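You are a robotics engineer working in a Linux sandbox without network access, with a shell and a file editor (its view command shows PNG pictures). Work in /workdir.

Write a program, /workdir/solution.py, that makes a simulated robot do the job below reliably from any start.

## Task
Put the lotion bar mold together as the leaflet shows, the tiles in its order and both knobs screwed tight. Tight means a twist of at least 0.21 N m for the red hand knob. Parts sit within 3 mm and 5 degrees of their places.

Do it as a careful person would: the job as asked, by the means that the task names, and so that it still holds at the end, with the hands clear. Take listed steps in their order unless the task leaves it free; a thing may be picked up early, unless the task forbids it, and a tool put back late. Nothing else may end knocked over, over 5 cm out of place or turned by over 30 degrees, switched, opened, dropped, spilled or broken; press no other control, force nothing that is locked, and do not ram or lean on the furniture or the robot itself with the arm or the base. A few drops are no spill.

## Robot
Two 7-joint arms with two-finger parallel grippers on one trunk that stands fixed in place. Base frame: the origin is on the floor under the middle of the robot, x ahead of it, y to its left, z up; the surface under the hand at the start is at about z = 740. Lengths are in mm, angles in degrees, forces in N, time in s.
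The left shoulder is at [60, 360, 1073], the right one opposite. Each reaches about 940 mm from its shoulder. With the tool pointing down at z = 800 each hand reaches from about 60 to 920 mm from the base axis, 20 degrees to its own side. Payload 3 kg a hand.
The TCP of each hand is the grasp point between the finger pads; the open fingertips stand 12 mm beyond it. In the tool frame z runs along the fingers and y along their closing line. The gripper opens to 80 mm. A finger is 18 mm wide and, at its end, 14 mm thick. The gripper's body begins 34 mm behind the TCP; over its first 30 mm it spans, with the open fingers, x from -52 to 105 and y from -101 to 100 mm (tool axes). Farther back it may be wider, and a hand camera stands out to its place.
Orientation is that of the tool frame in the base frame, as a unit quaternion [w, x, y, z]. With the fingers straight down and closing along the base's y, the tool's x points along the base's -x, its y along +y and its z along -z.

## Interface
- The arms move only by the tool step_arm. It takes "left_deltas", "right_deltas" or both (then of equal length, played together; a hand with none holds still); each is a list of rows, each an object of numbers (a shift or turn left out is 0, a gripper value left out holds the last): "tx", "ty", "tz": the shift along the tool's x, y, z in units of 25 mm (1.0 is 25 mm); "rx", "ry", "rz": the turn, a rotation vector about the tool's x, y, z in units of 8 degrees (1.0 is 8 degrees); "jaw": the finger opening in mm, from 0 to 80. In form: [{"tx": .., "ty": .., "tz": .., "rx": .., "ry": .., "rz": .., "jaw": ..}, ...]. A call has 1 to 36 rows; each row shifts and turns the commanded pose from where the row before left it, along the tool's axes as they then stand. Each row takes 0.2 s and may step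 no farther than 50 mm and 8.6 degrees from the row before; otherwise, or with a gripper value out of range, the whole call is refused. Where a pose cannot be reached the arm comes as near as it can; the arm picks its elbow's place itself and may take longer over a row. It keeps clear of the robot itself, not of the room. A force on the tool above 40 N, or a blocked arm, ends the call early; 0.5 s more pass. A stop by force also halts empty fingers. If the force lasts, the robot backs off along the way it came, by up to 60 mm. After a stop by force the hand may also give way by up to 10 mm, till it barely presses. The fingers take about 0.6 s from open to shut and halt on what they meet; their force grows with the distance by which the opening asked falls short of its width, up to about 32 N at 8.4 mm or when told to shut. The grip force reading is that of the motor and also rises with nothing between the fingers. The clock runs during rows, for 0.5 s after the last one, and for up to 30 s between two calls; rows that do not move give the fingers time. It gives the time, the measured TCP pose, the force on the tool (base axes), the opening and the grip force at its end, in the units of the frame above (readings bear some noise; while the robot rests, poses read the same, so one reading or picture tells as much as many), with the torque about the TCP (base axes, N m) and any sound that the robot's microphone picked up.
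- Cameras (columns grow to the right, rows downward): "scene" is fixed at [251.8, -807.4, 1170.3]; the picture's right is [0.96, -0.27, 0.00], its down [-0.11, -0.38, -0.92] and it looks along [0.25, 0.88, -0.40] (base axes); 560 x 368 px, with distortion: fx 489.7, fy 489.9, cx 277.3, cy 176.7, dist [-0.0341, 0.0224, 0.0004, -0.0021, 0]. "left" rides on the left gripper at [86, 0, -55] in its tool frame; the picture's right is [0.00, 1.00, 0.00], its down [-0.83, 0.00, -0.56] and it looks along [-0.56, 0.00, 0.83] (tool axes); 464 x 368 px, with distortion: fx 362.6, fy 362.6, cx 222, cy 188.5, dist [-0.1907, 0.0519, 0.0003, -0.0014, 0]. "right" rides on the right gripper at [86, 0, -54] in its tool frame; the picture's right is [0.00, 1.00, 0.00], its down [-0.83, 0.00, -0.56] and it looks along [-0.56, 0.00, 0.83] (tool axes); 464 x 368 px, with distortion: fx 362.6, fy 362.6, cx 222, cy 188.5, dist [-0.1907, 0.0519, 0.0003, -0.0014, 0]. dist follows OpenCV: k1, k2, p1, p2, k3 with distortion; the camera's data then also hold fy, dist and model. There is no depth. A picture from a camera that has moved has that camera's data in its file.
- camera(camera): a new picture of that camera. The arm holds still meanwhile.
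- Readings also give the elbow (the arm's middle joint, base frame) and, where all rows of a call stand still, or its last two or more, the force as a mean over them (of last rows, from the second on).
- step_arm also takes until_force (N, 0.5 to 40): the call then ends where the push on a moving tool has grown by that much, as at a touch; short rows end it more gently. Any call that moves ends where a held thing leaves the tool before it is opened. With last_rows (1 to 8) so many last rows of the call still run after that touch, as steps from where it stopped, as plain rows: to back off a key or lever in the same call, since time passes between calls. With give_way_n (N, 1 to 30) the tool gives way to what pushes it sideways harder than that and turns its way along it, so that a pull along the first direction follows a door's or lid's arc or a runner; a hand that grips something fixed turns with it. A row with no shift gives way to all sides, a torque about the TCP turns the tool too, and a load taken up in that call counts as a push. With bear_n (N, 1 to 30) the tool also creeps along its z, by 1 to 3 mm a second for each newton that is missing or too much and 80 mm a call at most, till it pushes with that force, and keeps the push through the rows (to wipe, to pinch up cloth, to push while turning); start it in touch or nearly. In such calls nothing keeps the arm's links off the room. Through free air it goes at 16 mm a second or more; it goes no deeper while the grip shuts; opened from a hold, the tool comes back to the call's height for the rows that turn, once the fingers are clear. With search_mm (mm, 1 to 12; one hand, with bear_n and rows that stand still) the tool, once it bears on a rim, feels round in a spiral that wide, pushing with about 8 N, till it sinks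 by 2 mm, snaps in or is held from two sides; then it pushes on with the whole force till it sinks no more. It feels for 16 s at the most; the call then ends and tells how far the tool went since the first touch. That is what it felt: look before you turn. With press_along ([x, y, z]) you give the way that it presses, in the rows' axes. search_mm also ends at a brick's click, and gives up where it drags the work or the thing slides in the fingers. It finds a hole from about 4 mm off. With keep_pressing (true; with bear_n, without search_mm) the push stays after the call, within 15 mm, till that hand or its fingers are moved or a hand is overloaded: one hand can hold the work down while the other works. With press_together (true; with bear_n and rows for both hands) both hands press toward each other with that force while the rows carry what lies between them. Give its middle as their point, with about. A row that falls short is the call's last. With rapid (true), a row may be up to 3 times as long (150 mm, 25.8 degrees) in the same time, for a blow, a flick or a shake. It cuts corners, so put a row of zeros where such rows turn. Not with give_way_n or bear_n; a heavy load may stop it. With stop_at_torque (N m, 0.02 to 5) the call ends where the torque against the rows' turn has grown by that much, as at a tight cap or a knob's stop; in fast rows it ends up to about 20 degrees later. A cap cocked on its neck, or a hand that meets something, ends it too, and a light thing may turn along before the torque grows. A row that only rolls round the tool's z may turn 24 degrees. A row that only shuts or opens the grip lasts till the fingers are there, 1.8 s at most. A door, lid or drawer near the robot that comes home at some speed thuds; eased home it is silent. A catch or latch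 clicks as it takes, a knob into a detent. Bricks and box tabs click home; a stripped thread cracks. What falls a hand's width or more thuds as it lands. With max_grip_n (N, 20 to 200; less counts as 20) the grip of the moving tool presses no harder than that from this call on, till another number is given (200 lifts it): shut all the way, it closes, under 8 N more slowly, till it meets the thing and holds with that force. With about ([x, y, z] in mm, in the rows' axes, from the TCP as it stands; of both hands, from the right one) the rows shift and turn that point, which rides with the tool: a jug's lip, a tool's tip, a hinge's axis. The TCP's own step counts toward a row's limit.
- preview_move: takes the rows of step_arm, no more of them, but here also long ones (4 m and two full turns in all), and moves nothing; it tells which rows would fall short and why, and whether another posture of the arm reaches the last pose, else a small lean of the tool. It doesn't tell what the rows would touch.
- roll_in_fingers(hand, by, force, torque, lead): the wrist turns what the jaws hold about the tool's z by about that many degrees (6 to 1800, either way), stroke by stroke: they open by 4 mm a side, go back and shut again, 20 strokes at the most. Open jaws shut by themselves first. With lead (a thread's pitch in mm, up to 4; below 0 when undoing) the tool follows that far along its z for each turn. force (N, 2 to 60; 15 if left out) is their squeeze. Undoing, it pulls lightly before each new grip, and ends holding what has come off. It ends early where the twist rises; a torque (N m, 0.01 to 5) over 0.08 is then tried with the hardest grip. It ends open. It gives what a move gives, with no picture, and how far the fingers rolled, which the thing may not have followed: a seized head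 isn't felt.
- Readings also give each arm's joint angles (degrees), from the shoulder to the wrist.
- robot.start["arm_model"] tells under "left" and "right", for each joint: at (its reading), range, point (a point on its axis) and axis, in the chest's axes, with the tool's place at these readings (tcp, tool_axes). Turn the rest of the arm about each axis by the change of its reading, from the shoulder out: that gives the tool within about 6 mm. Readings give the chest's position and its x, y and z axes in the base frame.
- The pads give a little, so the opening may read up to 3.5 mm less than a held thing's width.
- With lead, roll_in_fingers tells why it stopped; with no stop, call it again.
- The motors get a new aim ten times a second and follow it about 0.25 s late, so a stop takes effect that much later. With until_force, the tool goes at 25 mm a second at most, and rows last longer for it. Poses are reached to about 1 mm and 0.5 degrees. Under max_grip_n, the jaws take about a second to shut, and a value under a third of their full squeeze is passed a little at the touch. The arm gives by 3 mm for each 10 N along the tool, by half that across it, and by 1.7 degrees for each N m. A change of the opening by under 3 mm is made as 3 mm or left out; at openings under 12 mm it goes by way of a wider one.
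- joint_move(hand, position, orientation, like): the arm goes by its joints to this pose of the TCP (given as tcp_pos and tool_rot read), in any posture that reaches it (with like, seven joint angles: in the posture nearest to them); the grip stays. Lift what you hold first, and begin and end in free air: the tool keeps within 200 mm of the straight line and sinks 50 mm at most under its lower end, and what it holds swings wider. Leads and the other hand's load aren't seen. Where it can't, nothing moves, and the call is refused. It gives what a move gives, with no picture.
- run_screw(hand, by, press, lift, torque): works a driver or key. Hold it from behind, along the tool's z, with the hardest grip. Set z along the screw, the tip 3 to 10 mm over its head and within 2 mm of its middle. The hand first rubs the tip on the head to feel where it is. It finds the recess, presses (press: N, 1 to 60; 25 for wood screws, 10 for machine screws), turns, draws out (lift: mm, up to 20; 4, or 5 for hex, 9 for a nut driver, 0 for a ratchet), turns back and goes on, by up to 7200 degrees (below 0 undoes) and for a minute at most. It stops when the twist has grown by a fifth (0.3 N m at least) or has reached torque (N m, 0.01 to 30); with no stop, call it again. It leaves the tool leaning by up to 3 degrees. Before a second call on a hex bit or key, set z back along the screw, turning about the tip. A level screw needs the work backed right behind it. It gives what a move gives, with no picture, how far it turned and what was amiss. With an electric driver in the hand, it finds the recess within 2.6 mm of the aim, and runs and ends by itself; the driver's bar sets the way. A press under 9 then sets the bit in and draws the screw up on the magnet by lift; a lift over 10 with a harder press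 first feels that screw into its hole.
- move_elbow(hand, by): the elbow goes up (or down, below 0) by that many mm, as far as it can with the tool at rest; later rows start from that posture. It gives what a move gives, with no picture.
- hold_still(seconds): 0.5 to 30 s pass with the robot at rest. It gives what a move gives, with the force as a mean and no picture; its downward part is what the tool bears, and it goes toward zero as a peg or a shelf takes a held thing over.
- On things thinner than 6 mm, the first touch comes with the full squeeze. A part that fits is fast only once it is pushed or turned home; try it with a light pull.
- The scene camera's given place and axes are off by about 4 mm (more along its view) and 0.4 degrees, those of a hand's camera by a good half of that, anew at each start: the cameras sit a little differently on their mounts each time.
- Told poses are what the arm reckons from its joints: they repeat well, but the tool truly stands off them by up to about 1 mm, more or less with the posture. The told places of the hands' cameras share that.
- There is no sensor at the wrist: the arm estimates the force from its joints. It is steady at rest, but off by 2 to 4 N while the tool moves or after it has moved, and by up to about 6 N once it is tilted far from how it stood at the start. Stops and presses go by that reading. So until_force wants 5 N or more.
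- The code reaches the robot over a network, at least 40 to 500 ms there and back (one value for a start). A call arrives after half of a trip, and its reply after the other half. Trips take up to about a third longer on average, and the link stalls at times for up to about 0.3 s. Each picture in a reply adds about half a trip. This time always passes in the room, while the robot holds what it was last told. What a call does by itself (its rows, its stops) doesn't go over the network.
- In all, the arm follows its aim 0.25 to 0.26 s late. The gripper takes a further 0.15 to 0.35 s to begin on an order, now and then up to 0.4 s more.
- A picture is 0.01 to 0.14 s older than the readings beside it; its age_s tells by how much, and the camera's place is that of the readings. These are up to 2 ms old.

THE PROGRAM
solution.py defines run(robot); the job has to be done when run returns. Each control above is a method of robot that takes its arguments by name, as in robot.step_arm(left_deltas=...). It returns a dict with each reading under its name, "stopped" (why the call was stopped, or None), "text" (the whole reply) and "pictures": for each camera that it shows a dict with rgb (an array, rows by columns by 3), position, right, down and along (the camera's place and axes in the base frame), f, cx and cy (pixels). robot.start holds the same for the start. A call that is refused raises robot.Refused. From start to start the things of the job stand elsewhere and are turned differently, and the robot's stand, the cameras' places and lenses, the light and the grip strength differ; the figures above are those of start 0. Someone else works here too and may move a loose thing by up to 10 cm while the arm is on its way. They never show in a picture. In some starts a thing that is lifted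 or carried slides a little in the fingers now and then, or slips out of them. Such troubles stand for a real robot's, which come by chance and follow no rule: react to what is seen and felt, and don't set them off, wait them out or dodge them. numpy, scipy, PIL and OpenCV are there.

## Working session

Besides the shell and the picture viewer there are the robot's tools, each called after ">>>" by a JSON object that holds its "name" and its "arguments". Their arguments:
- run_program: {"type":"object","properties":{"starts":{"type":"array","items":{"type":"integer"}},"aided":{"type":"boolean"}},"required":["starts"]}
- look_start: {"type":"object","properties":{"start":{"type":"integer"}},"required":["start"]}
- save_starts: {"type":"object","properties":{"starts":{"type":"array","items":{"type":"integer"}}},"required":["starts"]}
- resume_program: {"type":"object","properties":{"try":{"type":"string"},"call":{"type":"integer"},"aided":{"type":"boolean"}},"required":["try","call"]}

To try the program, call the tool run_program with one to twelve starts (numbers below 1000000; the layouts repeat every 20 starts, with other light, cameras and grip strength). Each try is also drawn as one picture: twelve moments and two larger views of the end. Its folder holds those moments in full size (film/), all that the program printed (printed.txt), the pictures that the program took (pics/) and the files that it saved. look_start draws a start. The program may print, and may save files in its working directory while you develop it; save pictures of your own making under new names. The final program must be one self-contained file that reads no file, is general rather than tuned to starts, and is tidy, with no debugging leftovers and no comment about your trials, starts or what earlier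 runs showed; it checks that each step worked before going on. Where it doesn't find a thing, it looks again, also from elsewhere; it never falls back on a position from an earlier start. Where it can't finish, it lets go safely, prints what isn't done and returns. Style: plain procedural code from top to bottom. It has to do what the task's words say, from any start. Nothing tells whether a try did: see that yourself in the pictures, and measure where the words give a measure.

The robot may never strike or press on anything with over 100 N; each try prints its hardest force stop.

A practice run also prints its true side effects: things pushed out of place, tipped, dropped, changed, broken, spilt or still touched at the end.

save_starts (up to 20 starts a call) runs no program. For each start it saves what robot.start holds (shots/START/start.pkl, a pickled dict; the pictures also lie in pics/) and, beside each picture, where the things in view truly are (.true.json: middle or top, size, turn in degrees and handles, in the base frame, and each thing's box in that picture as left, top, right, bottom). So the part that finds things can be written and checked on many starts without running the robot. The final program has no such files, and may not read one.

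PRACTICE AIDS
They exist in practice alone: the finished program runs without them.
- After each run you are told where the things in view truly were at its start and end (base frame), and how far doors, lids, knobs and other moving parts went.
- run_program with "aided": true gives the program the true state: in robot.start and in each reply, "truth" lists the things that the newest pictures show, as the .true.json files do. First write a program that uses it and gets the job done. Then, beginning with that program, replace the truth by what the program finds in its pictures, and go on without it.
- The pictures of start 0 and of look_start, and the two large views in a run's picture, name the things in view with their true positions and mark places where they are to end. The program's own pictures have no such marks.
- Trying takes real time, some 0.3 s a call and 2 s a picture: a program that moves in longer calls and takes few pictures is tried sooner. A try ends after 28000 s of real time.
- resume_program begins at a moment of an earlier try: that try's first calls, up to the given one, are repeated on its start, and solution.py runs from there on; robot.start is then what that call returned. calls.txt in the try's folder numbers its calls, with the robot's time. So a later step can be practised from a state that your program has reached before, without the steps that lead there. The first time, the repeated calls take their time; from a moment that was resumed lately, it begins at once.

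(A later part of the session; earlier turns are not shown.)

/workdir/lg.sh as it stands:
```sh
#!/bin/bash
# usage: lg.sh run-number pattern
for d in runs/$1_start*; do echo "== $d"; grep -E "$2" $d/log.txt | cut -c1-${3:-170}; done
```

```bash
cd /workdir; ls; ./lg.sh 011 'PUT|BLOCKED|LOST|DOWN|NOT' 200 | tail -80
```

```text
build.sh
dev_log.py
dv.py
fits.pkl
geo.py
lg.sh
lib0.py
log.txt
mos.py
pics
runs
sheet.py
shots
show.py
solution.py
src
start0
t_cal.py
t_col.py
t_find.py
t_fing.py
t_fing2.py
t_geo.py
t_k3.py
t_k4.py
t_k5.py
t_knob.py
t_knob2.py
tmp
x_first.py
x_survey.py
[57 100s]  DOWN tile off [ 0.12 -0.74  2.93 -0.17 -0.09 -0.11] F [ 2.1 -3.7  0.2]
[61 103s] PUT tile green left cost 7.1 room [0.63 2.5 ] strain [0. 0.] grip [ 0.   0.  14.5] 0
[75 123s]  DOWN tile off [ 0.58 -0.26  0.33  0.07  0.05 -0.12] F [-0.4 -0.1  6.3]
[79 127s] PUT tile pink left cost 14.8 room [-1.2  2.5] strain [0. 0.] grip [ 0.   0.  14.5] 0
[92 147s]  move l [509.9 -99.  779.2] miss [ 0.51 -0.84  5.84 -0.11 -0.19 -0.02] F [ 0.8 -0.8  0.8] w 53.8 elb [ 256.  173. 1255.] q7 -37.0 {'pace': 3, 'until_force': 8, 'rest': 0} NOT
[93 148s]  DOWN tile off [ 0.11 -0.34  2.84 -0.11 -0.03 -0.01] F [ 1.  -1.5  0.6]
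[97 152s] PUT tile orange left cost 4.7 room [2.55 2.  ] strain [0. 0.] grip [ 0.  -6.  14.5] 0
[110 174s]  move l [ 509.9 -132.2  781.1] miss [ 0.3  -0.56  2.78  0.15  0.24  0.08] F [0.  0.2 0.7] w 53.8 elb [ 260.  167. 1245.] q7 -39.1 {'pace': 3, 'until_force': 8, 'rest': 0} NOT
[111 175s]  DOWN tile off [ 0.4  -0.56 -0.22  0.15  0.24 -0.09] F [0.1 0.3 0.8]
[115 178s] PUT wall pale left cost 0.1 room [12.04  7.36] strain [0. 0.] grip [ 0.  0. 37.] 0
[128 196s]  move l [541.6 -59.8 797.8] miss [ 0.69  0.79  4.24 -0.18 -0.12  0.05] F [-0.1  1.1  0.2] w 7.9 elb [ 264.  202. 1273.] q7 -46.2 {'pace': 3, 'until_force': 8, 'rest': 0} NOT
[129 198s]  DOWN wall off [ 0.49  0.39  1.54 -0.26 -0.2   0.05] F [-0.2  3.2  1.3]
[133 201s] PUT wall pale left cost 0.1 room [25.57  7.36] strain [0. 0.] grip [ 0.  0. 37.] 0
[146 219s]  move l [477.6 -60.5 797.4] miss [ 0.23  1.    4.73  0.05 -0.1   0.09] F [-0.6  0.   0.7] w 7.9 elb [ 241.  207. 1298.] q7 -39.7 {'pace': 3, 'until_force': 8, 'rest': 0} NOT
[147 220s]  DOWN wall off [ 0.13  0.5   2.03 -0.19 -0.01  0.09] F [-0.6  2.5  2.2]
[151 224s] PUT end teal left cost 2.7 room [12.8   3.04] strain [0.   0.09] grip [16.  0. 33.] 8
[152 227s]  move l [ 408.4 -287.9  856.9] miss [10.05 34.95 47.96  2.26 -0.5  -0.05] F [-0.4  0.1 -0.5] w 79.9 elb [ 217.  159. 1277.] q7 -27.0 {'jaw': 80} NOT
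[154 229s]  move l [ 406.2 -288.3  806.7] miss [12.51 35.79 98.31  1.66 -0.36  0.07] F [-0.2  0.7 -0.5] w 20.5 elb [ 217.  159. 1277.] q7 -27.1 {'jaw': 20, 'rest': 3} NOT
[156 231s]  move l [ 405.9 -288.2  782. ] miss [ 13.05  35.6  121.96   1.9   -1.16   0.35] F [-0.3  0.6 -0.4] w 20.5 elb [ 217.  159. 1277.] q7 -27.1 {'pace': 5, 'until_force': 8} NOT
[156 231s] BLOCKED
[158 232s]  move l [ 419.  -252.6  943.9] miss [  0.   -0.1 -39.9   0.    0.    0. ] F [-0.4  0.7 -0.4] w 20.5 elb [ 217.  159. 1277.] q7 -27.1 {} NOT
== runs/011_start2
[18 29s] PUT tile yellow left cost 54.1 room [-6.1  2.5] strain [0. 0.] grip [ 0.  -6.  14.5] 0
[30 64s]  move l [573.9 282.9 764.7] miss [ 0.42 -0.18 26.41 -0.58  0.34  0.03] F [-1.4  1.8 -1. ] w 66.1 elb [ 265.  309. 1322.] q7 6.7 {'pace': 5, 'until_force': 8} NOT
[30 64s] BLOCKED
== runs/011_start4
[18 30s] PUT tile yellow left cost 2.8 room [2.91 2.5 ] strain [0. 0.] grip [ 0.   0.  14.5] 0
[38 82s]  move l [512.4 115.8 781.5] miss [ 0.45 -0.45  3.25  0.02  0.25 -0.09] F [-1.2  0.5  0.5] w 53.7 elb [ 243.  254. 1322.] q7 -65.7 {'pace': 3, 'until_force': 8, 'rest': 0} NOT
[39 83s]  DOWN tile off [ 0.45 -0.35  0.25  0.02  0.25 -0.09] F [-1.3  0.9  0.4]
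[43 86s] PUT tile purple left cost 3.0 room [2.35 2.5 ] strain [0. 0.] grip [ 0.   0.  14.5] 0
[56 107s]  move l [514.7  76.9 784. ] miss [ 0.22 -0.01  5.75 -0.09  0.1  -0.  ] F [0.2 0.7 2.3] w 53.7 elb [ 240.  237. 1316.] q7 -55.5 {'pace': 3, 'until_force': 8, 'rest': 0} NOT
[57 108s]  DOWN tile off [ 0.32 -0.01  2.75 -0.09  0.1  -0.  ] F [0.  0.6 1.6]
[61 112s] PUT tile green left cost 2.0 room [3.76 2.5 ] strain [0. 0.] grip [ 0.   0.  14.5] 0
[74 132s]  move l [514.7  34.7 781.8] miss [-0.02 -0.44  3.11  0.08  0.01  0.16] F [-0.6 -0.6 -0.2] w 53.7 elb [ 246.  223. 1304.] q7 -55.8 {'pace': 3, 'until_force': 8, 'rest': 0} NOT
[75 133s]  DOWN tile off [-0.02 -0.34  0.11  0.08  0.01  0.16] F [-0.7 -0.5  0.2]
[79 137s] PUT tile pink left cost 36.0 room [-4.31  2.5 ] strain [0. 0.] grip [ 0.   0.  14.5] 0
[84 147s]  move l [533.6 388.4 759.7] miss [ 0.58 -0.02  1.02  0.23  0.13  0.16] F [-0.1  0.3  3. ] w 65.6 elb [ 275.  361. 1319.] q7 -49.9 {'pace': 5, 'until_force': 8} NOT
[84 147s] BLOCKED
== runs/011_start5
[18 28s] PUT tile yellow left cost 2.8 room [2.58 2.5 ] strain [0. 0.] grip [ 0.   0.  14.5] 0
[38 76s]  move l [508.1 142.  782.3] miss [ 0.3  -0.09  3.09  0.07 -0.13  0.14] F [-0.1  0.1  0.5] w 53.8 elb [ 240.  262. 1328.] q7 -69.0 {'pace': 3, 'until_force': 8, 'rest': 0} NOT
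[39 77s]  DOWN tile off [ 0.4  -0.09  0.09  0.07 -0.13  0.14] F [0.  0.1 0.5]
[43 81s] PUT tile purple left cost 5.7 room [1.21 2.5 ] strain [0. 0.] grip [ 0.   0.  14.5] 0
[56 102s]  move l [509.1 103.7 782.2] miss [ 0.24 -2.15  3.06 -0.19 -0.04 -0.01] F [ 1.4 -2.7  0.2] w 53.8 elb [ 242.  249. 1321.] q7 -63.4 {'pace': 3, 'until_force': 8, 'rest': 0} NOT
[57 103s]  DOWN tile off [ 0.24 -1.75  0.36 -0.19 -0.04 -0.01] F [-0.2 -4.9 -0.4]
[61 107s] PUT tile green left cost 6.6 room [0.91 2.5 ] strain [0. 0.] grip [ 0.   0.  14.5] 0
[74 128s]  move l [510.2  65.5 781.9] miss [ 0.45 -0.25  7.37 -0.06 -0.19 -0.33] F [1.2 0.5 0.9] w 53.8 elb [ 243.  239. 1315.] q7 -58.7 {'pace': 3, 'until_force': 8, 'rest': 0} NOT
[75 130s]  DOWN tile off [ 0.45 -0.25  4.37 -0.06 -0.18  0.16] F [2.2 0.2 0.8]
[79 133s] PUT tile pink left cost 3.0 room [2.59 2.5 ] strain [0. 0.] grip [ 0.   0.  14.5] 0
[92 157s]  move l [511.4  21.4 781.7] miss [-0.35  0.13  2.67  0.3  -0.16 -0.33] F [ 0.7 -0.6  2.2] w 53.8 elb [ 248.  221. 1301.] q7 -50.3 {'pace': 3, 'until_force': 8, 'rest': 0} NOT
[93 158s]  DOWN tile off [-0.25  0.13 -0.33  0.3  -0.16 -0.33] F [ 0.8 -0.9  1.7]
[97 162s] PUT tile orange left cost 4.8 room [2.58 2.  ] strain [0. 0.] grip [ 0.  -6.  14.5] 0
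[110 182s]  move l [512.4  -9.3 781.5] miss [ 0.19 -0.02  7.99  0.12  0.01  0.04] F [ 0.2 -1.6  0.5] w 53.6 elb [ 239.  201. 1295.] q7 -52.9 {'pace': 3, 'until_force': 8, 'rest': 0} NOT
[111 183s]  DOWN tile off [ 0.09 -0.02  4.99  0.12  0.01  0.04] F [ 0.3 -1.4  0.6]
[115 187s] PUT wall pale left cost 0.1 room [12.91  6.72] strain [0. 0.] grip [ 0.  0. 37.] 0
[128 206s]  move l [542.1  61.9 798.2] miss [-0.05  0.66  4.6   0.07  0.06  0.29] F [0.1 2.2 0.9] w 7.8 elb [ 244.  232. 1310.] q7 -61.6 {'pace': 3, 'until_force': 8, 'rest': 0} NOT
[129 207s]  DOWN wall off [-0.05  0.56  1.7   0.07  0.06  0.29] F [0.3 1.8 1.2]
[133 210s] PUT wall pale left cost 0.1 room [18.09  6.72] strain [0. 0.] grip [ 0.  0. 37.] 0
[146 228s]  move l [478.5  60.4 798.8] miss [ 0.47  0.42  5.01 -0.19  0.16 -0.04] F [-0.6  1.4  1.3] w 7.6 elb [ 217.  238. 1332.] q7 -56.9 {'pace': 3, 'until_force': 8, 'rest': 0} NOT
[147 229s]  DOWN wall off [ 0.47  0.32  2.01 -0.27  0.07 -0.04] F [0.4 0.9 0.8]
[151 233s] PUT end teal left cost 3.1 room [11.62  2.  ] strain [0. 0.] grip [-16.   0.  33.] 0
[165 256s]  DOWN end off [ 0.05 -0.57 -0.87  0.   -0.26  0.07] F [-1.4  2.6  4.2]
[169 260s] PUT end teal right cost 3.3 room [11.98  2.  ] strain [0. 0.] grip [16.  0. 33.] 0
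[189 297s]  move r [490.8 164.1 800.8] miss [ 0.61  0.46  2.87 -0.21  0.23  0.15] F [-1.7 -1.   3.1] w 7.4 elb [ 269. -176. 1243.] q7 -121.1 {'pace': 3, 'until_force': 8, 'rest': 0} NOT
[190 298s]  DOWN end off [ 0.61  0.46 -0.13 -0.21  0.23  0.15] F [-1.7 -0.8  2.8]
[194 302s] PUT divider pale left cost 1.0 room [4. 7.] strain [0. 0.] grip [ 0.  0. 32.] 0
[208 333s]  move l [512.7   1.9 799. ] miss [ 0.34 -0.45  3.96  0.09 -0.1  -0.  ] F [-1.2 -0.3  0.8] w 3.5 elb [ 190.  157. 1294.] q7 21.2 {'pace': 3, 'until_force': 8, 'rest': 0} NOT
[209 334s]  DOWN divider off [ 0.34 -0.45  0.96  0.09 -0.1  -0.  ] F [-1.  -0.3  0.5]
[213 337s] PUT divider pale left cost 1.0 room [19.87  7.71] strain [0. 0.] grip [ 0.  0. 32.] 0
[226 361s]  move l [511.4  41.6 798.8] miss [ 0.17 -0.12  3.47  0.12 -0.03  0.23] F [1.4 1.  2.4] w 3.5 elb [ 193.  174. 1307.] q7 18.4 {'pace': 3, 'until_force': 8, 'rest': 0} NOT
[227 362s]  DOWN divider off [ 0.17 -0.12  0.47  0.12 -0.03  0.23] F [1.6 1.  2.2]
[231 365s] PUT divider pale left cost 1.5 room [2.9  7.64] strain [0.02 0.  ] grip [ 0.  0. 32.] 0
[244 388s]  move l [510.1  81.8 799.9] miss [-0.39  0.03  4.43 -0.19 -0.07  0.12] F [ 1.2 -0.3  0.9] w 3.5 elb [ 196.  193. 1319.] q7 14.7 {'pace': 3, 'until_force': 8, 'rest': 0} NOT
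[245 389s]  DOWN divider off [-0.39 -0.07  1.53 -0.19 -0.07  0.12] F [ 1.2 -0.5  0.4]
[249 393s] PUT divider pale left cost 1.6 room [19.81  7.  ] strain [0.5 0. ] grip [ 0.  0. 32.] 0
[262 416s]  move l [509.5 122.1 799.2] miss [ 0.39 -0.47  3.85 -0.18 -0.5   0.07] F [-0.7 -0.3  1.5] w 3.5 elb [ 201.  208. 1325.] q7 9.9 {'pace': 3, 'until_force': 8, 'rest': 0} NOT
[263 417s]  DOWN divider off [ 0.59 -0.37  1.15 -0.3  -0.15  0.07] F [-0.3 -1.   0.7]
[267 421s] PUT frame dark left cost 21.2 room [-2.47  3.96] strain [0. 0.] grip [0. 0. 6.] 0
[272 430s]  move l [624.7  64.1 768.2] miss [ 0.18  0.34  4.09  0.2  -0.28 -0.02] F [ 0.1 -0.4  1.1] w 80.0 elb [ 278.  195. 1251.] q7 -70.9 {'pace': 5, 'until_force': 8} NOT
[272 430s] BLOCKED
```

```bash
cd /workdir; cat src/a_geom.py src/b_models.py src/c_fit.py
```

```text
"""Puts the lotion bar mold together: tiles, walls, ends, dividers, clamp frame, knobs.

Lengths are in mm and angles in degrees. A pose is a 4 x 4 matrix. Every part is
found by its colour, and measured by fitting its edges to the hand cameras' pictures.
"""
import itertools

import cv2
import numpy as np
from scipy import ndimage
from scipy.spatial.transform import Rotation


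# ---------------------------------------------------------------- poses

def shift(x=0.0, y=0.0, z=0.0):
    pose = np.eye(4)
    pose[:3, 3] = x, y, z
    return pose


def turn(x=0.0, y=0.0, z=0.0):
    """The pose that turns by this rotation vector."""
    pose = np.eye(4)
    pose[:3, :3] = Rotation.from_rotvec([x, y, z], degrees=True).as_matrix()
    return pose


def inverse(pose):
    back = np.eye(4)
    back[:3, :3] = pose[:3, :3].T
    back[:3, 3] = -pose[:3, :3].T @ pose[:3, 3]
    return back


def apply(pose, points):
    return np.asarray(points, float) @ pose[:3, :3].T + pose[:3, 3]


def rotation_vector(pose):
    return Rotation.from_matrix(pose[:3, :3]).as_rotvec(degrees=True)


def difference(pose, other):
    """Shift and turn that lead from other to pose, in base axes."""
    return np.r_[pose[:3, 3] - other[:3, 3], rotation_vector(pose @ inverse(other))]


def nudged(pose, step):
    """The pose shifted and turned about its own origin, in base axes."""
    moved = turn(*step[3:]) @ pose
    moved[:3, 3] = pose[:3, 3] + step[:3]
    return moved


def heading(pose):
    return np.degrees(np.arctan2(pose[1, 0], pose[0, 0]))


def lean(pose):
    return np.degrees(np.arccos(np.clip(pose[2, 2], -1, 1)))


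def wrapped(angle, period=360.0):
    return (angle + period / 2) % period - period / 2


def flat_pose(x, y, z, yaw):
    return shift(x, y, z) @ turn(z=yaw)


def length(vector):
    return float(np.linalg.norm(vector))


# ---------------------------------------------------------------- the parts' shapes
# A shape holds points on its edges, the edges' directions, and boxes that fill it.
# Its origin is the middle of its underside, its x runs along its length.

BASE_TOP = 20.0
STUD_AT, STUD_TOP = 133.0, 79.0
PITCH = 40.0
WALL_AT, WALL_FOOT, WALL_HEIGHT = 32.0, 14.0, 44.0
END_AT = 102.0
PLATE_HEIGHT = 38.0
MOLD_TOP = BASE_TOP + PLATE_HEIGHT
FRAME_THICK = 8.0
TILE_THICK = 12.0
FINGERTIP = 12.0


def line(start, end, spacing=2.0, facing=(0, 0, 0), margin=1.0):
    """Points on a straight edge; with facing, it counts only when seen from that side."""
    start, end = np.array(start, float), np.array(end, float)
    size = length(end - start)
    along = (end - start) / size
    count = max(1, int(round((size - 2 * margin) / spacing)))
    steps = margin + (np.arange(count) + 0.5) * (size - 2 * margin) / count
    return np.c_[start + steps[:, None] * along, np.tile(np.r_[along, facing], (count, 1))]


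def outline(corners, spacing=2.0):
    return [line(a, b, spacing) for a, b in zip(corners, corners[1:] + corners[:1])]


def rectangle(x0, x1, y0, y1, z, spacing=2.0):
    return outline([(x0, y0, z), (x1, y0, z), (x1, y1, z), (x0, y1, z)], spacing)


def bevelled(x0, x1, y0, y1, z, bevel, spacing=2.0):
    """The outline of a top with bevelled edges: a bevel's foot where it is seen, else its head."""
    edges = []
    for inset, height, side in ((0, z - bevel, 1), (bevel, z, -1)):
        a, b, c, d = x0 + inset, x1 - inset, y0 + inset, y1 - inset
        edges += [line((a, y, height), (b, y, height), spacing, (0, side * s, side)) for y, s in ((c, -1), (d, 1))]
        edges += [line((x, c, height), (x, d, height), spacing / 2, (side * s, 0, side)) for x, s in ((a, -1), (b, 1))]
    return edges


def uprights(x0, x1, y0, y1, z0, z1, spacing=2.0):
    return [line((x, y, z0), (x, y, z1), spacing) for x in (x0, x1) for y in (y0, y1)]


def circle(x, y, z, radius, count):
    a = np.arange(count) * 2 * np.pi / count
    return [np.c_[x + radius * np.cos(a), y + radius * np.sin(a), z + 0 * a, -np.sin(a), np.cos(a), np.zeros((count, 4))]]


def lattice(boxes, inset):
    """Points about 4 mm apart, fewer in large boxes, that fill the boxes up to inset from their faces."""
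    points = [np.zeros((0, 3))]
    for box in boxes:
        axes = [np.linspace(low + inset, high - inset, int(min(60, 2 + (high - low) // 4.5))) for low, high in box]
        points.append(np.stack(np.meshgrid(*axes), -1).reshape(-1, 3))
    return np.vstack(points)


def shape(edges, boxes):
    samples = np.vstack(edges) if edges else np.zeros((0, 9))
    return {"points": samples[:, :3], "along": samples[:, 3:6], "facing": samples[:, 6:],
            "boxes": np.array(boxes, float).reshape(-1, 3, 2)}


def base_shape():
    edges = rectangle(-150.1, 150.1, -50.1, 50.1, BASE_TOP, 3) + [line((-100, -43, BASE_TOP), (100, -43, BASE_TOP), 3)]
    for i in range(-2, 3):
        edges += bevelled(i * PITCH - 7.1, i * PITCH + 7.1, -18.1, 18.1, BASE_TOP + 5, 2.0)
    studs = [(x - 4, x + 4, -4, 4, BASE_TOP, STUD_TOP) for x in (-STUD_AT, STUD_AT)]
    return shape(edges, [(-150, 150, -50, 50, 0, BASE_TOP)] + studs)


def tile_shape():
    box = (-27, 27, -17, 17)
    edges = rectangle(*box, TILE_THICK) + rectangle(*box, 0) + uprights(*box, 0, TILE_THICK)
    return shape(edges, [box + (0, TILE_THICK)])


def wall_shape():
    ends = [-118, -106.3, -97.7, -62.3, -57.7, -22.3, -17.7]
    ends += [-x for x in reversed(ends)]
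    top = WALL_HEIGHT - 1
    edges, boxes = rectangle(-118, 118, -4, 4, 0, 5), [(-118, 118, -4, 4, 0, 25)]
    for x0, x1 in zip(ends[::2], ends[1::2]):
        edges += bevelled(x0, x1, -4, 4, WALL_HEIGHT, 1.0, 2.5) + uprights(x0, x1, -4, 4, 25, top, 3)
        boxes.append((x0, x1, -4, 4, 25, top))
    return shape(edges + uprights(-118, 118, -4, 4, 0, 25), boxes)


def plate_shape(thickness):
    half = thickness / 2
    edges = [line((-46, y, PLATE_HEIGHT), (46, y, PLATE_HEIGHT)) for y in (-half, half)]
    edges += [line((x, -half, PLATE_HEIGHT), (x, half, PLATE_HEIGHT), 0.4) for x in (-46, 46)]
    edges += uprights(-46, 46, -half, half, 1, PLATE_HEIGHT)
    boxes = [(-46, 46, -half, half, 21, PLATE_HEIGHT)]
    for x0, x1 in ((-46, -36.5), (-27.5, 27.5), (36.5, 46)):
        edges += [line((x0, y, 0.5), (x1, y, 0.5)) for y in (-half, half)]
        boxes.append((x0, x1, -half, half, 0.5, 21))
    for x0, x1 in ((-36.5, -27.5), (27.5, 36.5)):
        edges += uprights(x0, x1, -half, half, 2, 21)
        edges += [line((x0, y, 21), (x1, y, 21)) for y in (-half, half)]
    return shape(edges, boxes)


def frame_shape():
    edges = rectangle(-148, 148, -39, 39, FRAME_THICK, 3) + rectangle(-148, 148, -39, 39, 0, 3)
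    edges += rectangle(-100, 100, -27, 27, FRAME_THICK, 3) + rectangle(-100, 100, -27, 27, 0, 3)
    for x in (-STUD_AT, STUD_AT):
        edges += circle(x, 0, FRAME_THICK, 4.5, 20)
    boxes = [(-148, -100, -39, 39), (100, 148, -39, 39), (-100, 100, -39, -27), (-100, 100, 27, 39)]
    return shape(edges, [box + (0, FRAME_THICK) for box in boxes])


def knob_shape():
    a = np.arange(60) * np.pi / 30
    radius, growth = 15 + np.cos(6 * a), -6 * np.sin(6 * a)
    out, onward = np.c_[np.cos(a), np.sin(a), 0 * a], np.c_[-np.sin(a), np.cos(a), 0 * a]
    along = (radius[:, None] * onward + growth[:, None] * out) / np.hypot(radius, growth)[:, None]
    up = np.array([0, 0, 1.0])
    rim = radius[:, None] * out
    edges = [np.c_[rim + 17.3 * up, along, out + 0.3 * up], np.c_[0.89 * rim + 19 * up, along, -out - up],
             np.c_[rim + 7 * up, along, out - 0.4 * up],
             np.c_[9 * out, onward, out - up][::2], np.c_[4.4 * out, onward, 0 * out - up][::3]]
    head = [(-x, x, -y, y, 7.5, 17) for x, y in ((13.5, 4), (9.8, 9.8), (4, 13.2))]
    return shape(edges, head + [(-6, 6, -6, 6, 0.5, 7.5)])


def finger_shape(opening):
    """Both fingers in the tool frame, a little larger than they are."""
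    half = opening / 2
    boxes = []
    for side in (-1, 1):
        boxes.append((-10, 10, *sorted((side * (half - 0.5), side * (half + 16))), -9, 12.5))
        boxes.append((-12, 12, *sorted((side * (half + 4), side * (half + 28))), -34, -3))
    return shape([], boxes)


def finger_marks(opening):
    """Edges on the fingers' sides that face the camera, in the tool frame."""
    marks = (((9.15, -6), (9.1, 8)), ((14.15, -6), (14.05, 8)), ((0, 8.5), (13, 8.5)), ((0, -6.5), (9, -6.5)),
             ((7.6, -7), (0.3, -14.4)))
    return shape([line((9, side * (opening / 2 + y0), z0), (9, side * (opening / 2 + y1), z1), 0.6)
                  for side in (-1, 1) for (y0, z0), (y1, z1) in marks], [])


SHAPES = {"base": base_shape(), "tile": tile_shape(), "wall": wall_shape(), "end": plate_shape(8.0),
          "divider": plate_shape(4.0), "frame": frame_shape(), "knob": knob_shape(),
          "board": shape([], [(-330, 330, -161, 161, -10, 0)]), "leaflet": shape([], [(-220, 220, 0, 315, -120, 0)])}
for form in SHAPES.values():
    form["inner"] = lattice(form["boxes"], 1.5)


# ---------------------------------------------------------------- pictures and edge fitting

MOUNT = shift(85.7, 0, -54.6) @ turn(y=-34.26) @ turn(z=90)


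def make_view(picture, opening, mount, gain=1.0):
    """A hand camera's picture with the poses of the tool and the camera."""
    told = np.eye(4)
    told[:3, :3] = Rotation.from_matrix(np.c_[picture["right"], picture["down"], picture["along"]]).as_matrix()
    told[:3, 3] = picture["position"]
    tool = told @ inverse(MOUNT)
    rgb = np.asarray(picture["rgb"], np.float32)
    smooth = cv2.GaussianBlur(rgb, (0, 0), 0.7)
    hsv = cv2.cvtColor(smooth * np.float32(gain) / 255, cv2.COLOR_RGB2HSV)
    return {"picture": picture, "rgb": rgb, "smooth": smooth, "hsv": hsv, "tool": tool, "camera": tool @ mount,
            "opening": opening, "focal": np.array([picture["f"], picture["fy"]]),
            "centre": np.array([picture["cx"], picture["cy"]]), "dist": np.array(picture["dist"], float)}


def project(view, points):
    """Pixels of points; those that are out of sight come to lie far outside the picture."""
    local = apply(inverse(view["camera"]), points)
    depth = np.maximum(local[..., 2], 1e-3)
    x, y = np.clip(local[..., 0] / depth, -1.5, 1.5), np.clip(local[..., 1] / depth, -1.5, 1.5)
    k1, k2, p1, p2, k3 = view["dist"]
    r2 = x * x + y * y
    radial = 1 + r2 * (k1 + r2 * (k2 + r2 * k3))
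    bent = np.stack([x * radial + 2 * p1 * x * y + p2 * (r2 + 2 * x * x),
                     y * radial + p1 * (r2 + 2 * y * y) + 2 * p2 * x * y], -1)
    bent[local[..., 2] < 5] = 9
    return bent * view["focal"] + view["centre"]


def on_level(view, pixels, z):
    """Where the sight lines of pixels meet the level z."""
    matrix = np.array([[view["focal"][0], 0, view["centre"][0]], [0, view["focal"][1], view["centre"][1]], [0, 0, 1]])
    plain = cv2.undistortPoints(np.asarray(pixels, float).reshape(-1, 1, 2), matrix, view["dist"]).reshape(-1, 2)
    rays = np.c_[plain, np.ones(len(plain))] @ view["camera"][:3, :3].T
    eye = view["camera"][:3, 3]
    return eye + rays * ((z - eye[2]) / rays[:, 2:])


def in_picture(view, pixels, margin):
    height, width = view["rgb"].shape[:2]
    return ((pixels >= margin) & (pixels <= [width - 1 - margin, height - 1 - margin])).all(-1)


def sample(image, pixels):
    """The image's values at an array of rows by columns of pixels."""
    pixels = pixels.astype(np.float32)
    return cv2.remap(image, pixels[..., 0], pixels[..., 1], cv2.INTER_LINEAR, borderMode=cv2.BORDER_REPLICATE)


def hidden(view, points, form, pose, grow):
    """Which points the shape at this pose hides from the camera."""
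    back = inverse(pose)
    start = apply(back, points)
    way = apply(back, view["camera"][:3, 3]) - start
    way[np.abs(way) < 1e-9] = 1e-9
    covered = np.zeros(len(start), bool)
    for box in form["boxes"]:
        a, b = (box[:, 0] - grow - start) / way, (box[:, 1] + grow - start) / way
        enter, leave = np.minimum(a, b).max(1), np.maximum(a, b).min(1)
        covered |= (enter < leave) & (leave > 0) & (enter < 1)
    return covered


def in_sight(view, points, others, margin=3):
    """Which points lie in the picture, clear of the fingers and of the other (shape, pose) pairs."""
    clear = in_picture(view, project(view, points), margin)
    clear &= ~hidden(view, points, finger_shape(view["opening"]), view["tool"], 1.0)
    for form, pose in others:
        clear &= ~hidden(view, points, form, pose, 0.8)
    return clear


def edge_probes(view, form, pose, others, reach):
    """Edge points in sight, how the pixel across the edge changes with them, and the contrast across."""
    points = apply(pose, form["points"])
    keep = in_sight(view, points, others, 4) & ~hidden(view, points, form, pose, -0.05)
    keep &= (form["facing"] * (apply(inverse(pose), view["camera"][:3, 3]) - form["points"])).sum(1) >= 0
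    points, along = points[keep], form["along"][keep] @ pose[:3, :3].T
    pixels = project(view, points)
    slope = np.stack([(project(view, points + 0.1 * axis) - pixels) / 0.1 for axis in np.eye(3)], -1)
    tangent = np.einsum("nij,nj->ni", slope, along)
    size = np.linalg.norm(tangent, axis=1)
    tangent /= np.maximum(size, 1e-9)[:, None]
    normal = tangent[:, ::-1] * [1, -1]
    offsets = np.arange(-reach - 0.5, reach + 0.6, 0.5)
    probes = {"points": points, "pixels": pixels, "slope": np.einsum("ni,nij->nj", normal, slope), "offsets": offsets[1:-1],
              "contrast": np.zeros((len(points), len(offsets) - 2))}
    if len(points):
        across = pixels[:, None] + offsets[:, None] * normal[:, None]
        colours = sum(sample(view["smooth"], across + t * tangent[:, None]) for t in (-1.2, 0, 1.2)) / 3
        change = colours[:, 2:] - colours[:, :-2]
        grey = change.mean(-1)
        tint = np.linalg.norm(change - grey[..., None], axis=-1)
        probes["contrast"] = np.hypot(grey, 1.5 * tint) / (colours[:, 1:-1].mean(-1) + 40)
        probes["contrast"] *= (size > 0.25 * np.linalg.norm(slope[:, 0], axis=1))[:, None]
    return probes


def nearest_edges(probes, spread):
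    """For each probe the offset in pixels of the edge that it sees best, and a weight."""
    contrast, offsets = probes["contrast"], probes["offsets"]
    middle = contrast[:, 1:-1]
    peak = (middle >= contrast[:, :-2]) & (middle > contrast[:, 2:]) & (middle > 0.015)
    score = peak * np.sqrt(middle) * np.exp(-0.5 * (offsets[1:-1] / spread) ** 2)
    best, rows = score.argmax(1), np.arange(len(contrast))
    before, at, after = contrast[rows, best], contrast[rows, best + 1], contrast[rows, best + 2]
    fine = np.clip(0.5 * (before - after) / np.minimum(before - 2 * at + after, -1e-9), -1, 1)
    return offsets[best + 1] + 0.5 * fine, peak[rows, best] * at ** 2 / (at ** 2 + 0.04 ** 2)


def pose_slopes(probes, origin):
    """Pixels across each edge for a mm of shift and for a degree of turn about origin."""
    return np.c_[probes["slope"], np.radians(np.cross(probes["points"] - origin, probes["slope"]))]


def robust(offset, weight, spread):
    return weight / (1 + (offset / (0.5 * spread)) ** 2) ** 2


def best_step(views, form, pose, others, search):
    """The step, of those up to search along the shape's own axes, that lays most edges on edges."""
    axes = np.kron(np.eye(2), pose[:3, :3])
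    first = [edge_probes(view, form, pose, others, 1) for view in views]
    slopes = np.abs(np.vstack([pose_slopes(probes, pose[:3, 3]) @ axes for probes in first]))
    if len(slopes) < 10:
        return np.zeros(6)
    sway = np.percentile(slopes, 95, axis=0) * search
    counts = np.ceil(sway / 1.5)
    while np.prod(2 * counts + 1) > 12000:
        counts[counts.argmax()] -= 1
    steps = np.array(list(itertools.product(*[np.linspace(-s, s, 2 * int(n) + 1) * (n > 0)
                                               for s, n in zip(search, counts)])))
    coarseness = max(1.0, (sway / np.maximum(counts, 1)).max())
    reach = int(min(60, (slopes @ search).max())) + 2
    score = np.zeros(len(steps))
    for view in views:
        probes = edge_probes(view, form, pose, others, reach)
        value = ndimage.gaussian_filter1d(probes["contrast"] / (probes["contrast"] + 0.08), coarseness, axis=1)
        for row, slope in zip(value, pose_slopes(probes, pose[:3, 3]) @ axes):
            score += np.interp(steps @ slope, probes["offsets"], row)
    return steps[score.argmax()]


def stepped(pose, step):
    return pose @ shift(*step[:3]) @ turn(*step[3:])


def fit(views, form, guess, others=(), search=None, freedom=(5, 5, 1, 0.2, 0.2, 5)):
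    """The pose near guess at which the shape's edges lie on the pictures' edges, and the share that do.

    search and freedom are three shifts and three turns along the shape's own axes: how far
    to look, and how far the pose is likely to be from the guess.
    """
    pose = guess if search is None else stepped(guess, best_step(views, form, guess, others, np.array(search, float)))
    stiffness = 1 / np.array(freedom, float) ** 2
    share = 0.0
    for spread in (3.0, 2.2, 1.6, 1.2, 1.0, 1.0):
        local = inverse(guess) @ pose
        matrix, pull = np.diag(stiffness), -stiffness * np.r_[local[:3, 3], rotation_vector(local)]
        hits = []
        for view in views:
            probes = edge_probes(view, form, pose, others, int(2 * spread) + 1)
            offset, weight = nearest_edges(probes, spread)
            hits += list((np.abs(offset) < 1.0) & (weight > 0.3))
            weight = 0.5 * robust(offset, weight, spread)
            slopes = pose_slopes(probes, pose[:3, 3]) @ np.kron(np.eye(2), pose[:3, :3])
            matrix = matrix + slopes.T @ (slopes * weight[:, None])
            pull = pull + slopes.T @ (weight * offset)
        if len(hits) < 12:
            return guess, 0.0
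        pose, share = stepped(pose, np.linalg.solve(matrix, pull)), float(np.mean(hits))
    return pose, share


def camera_mount(views):
    """Where the camera truly sits on the hand, from pictures of its own open fingers."""
    alone = [dict(view, tool=shift(z=-1000), camera=MOUNT) for view in views]
    seen, share = fit(alone, finger_marks(views[0]["opening"]), np.eye(4), search=(8, 8, 8, 0, 0, 0),
                      freedom=(4, 4, 4, 0.15, 0.15, 0.15))
    return inverse(seen) @ MOUNT if share > 0.5 else None
```

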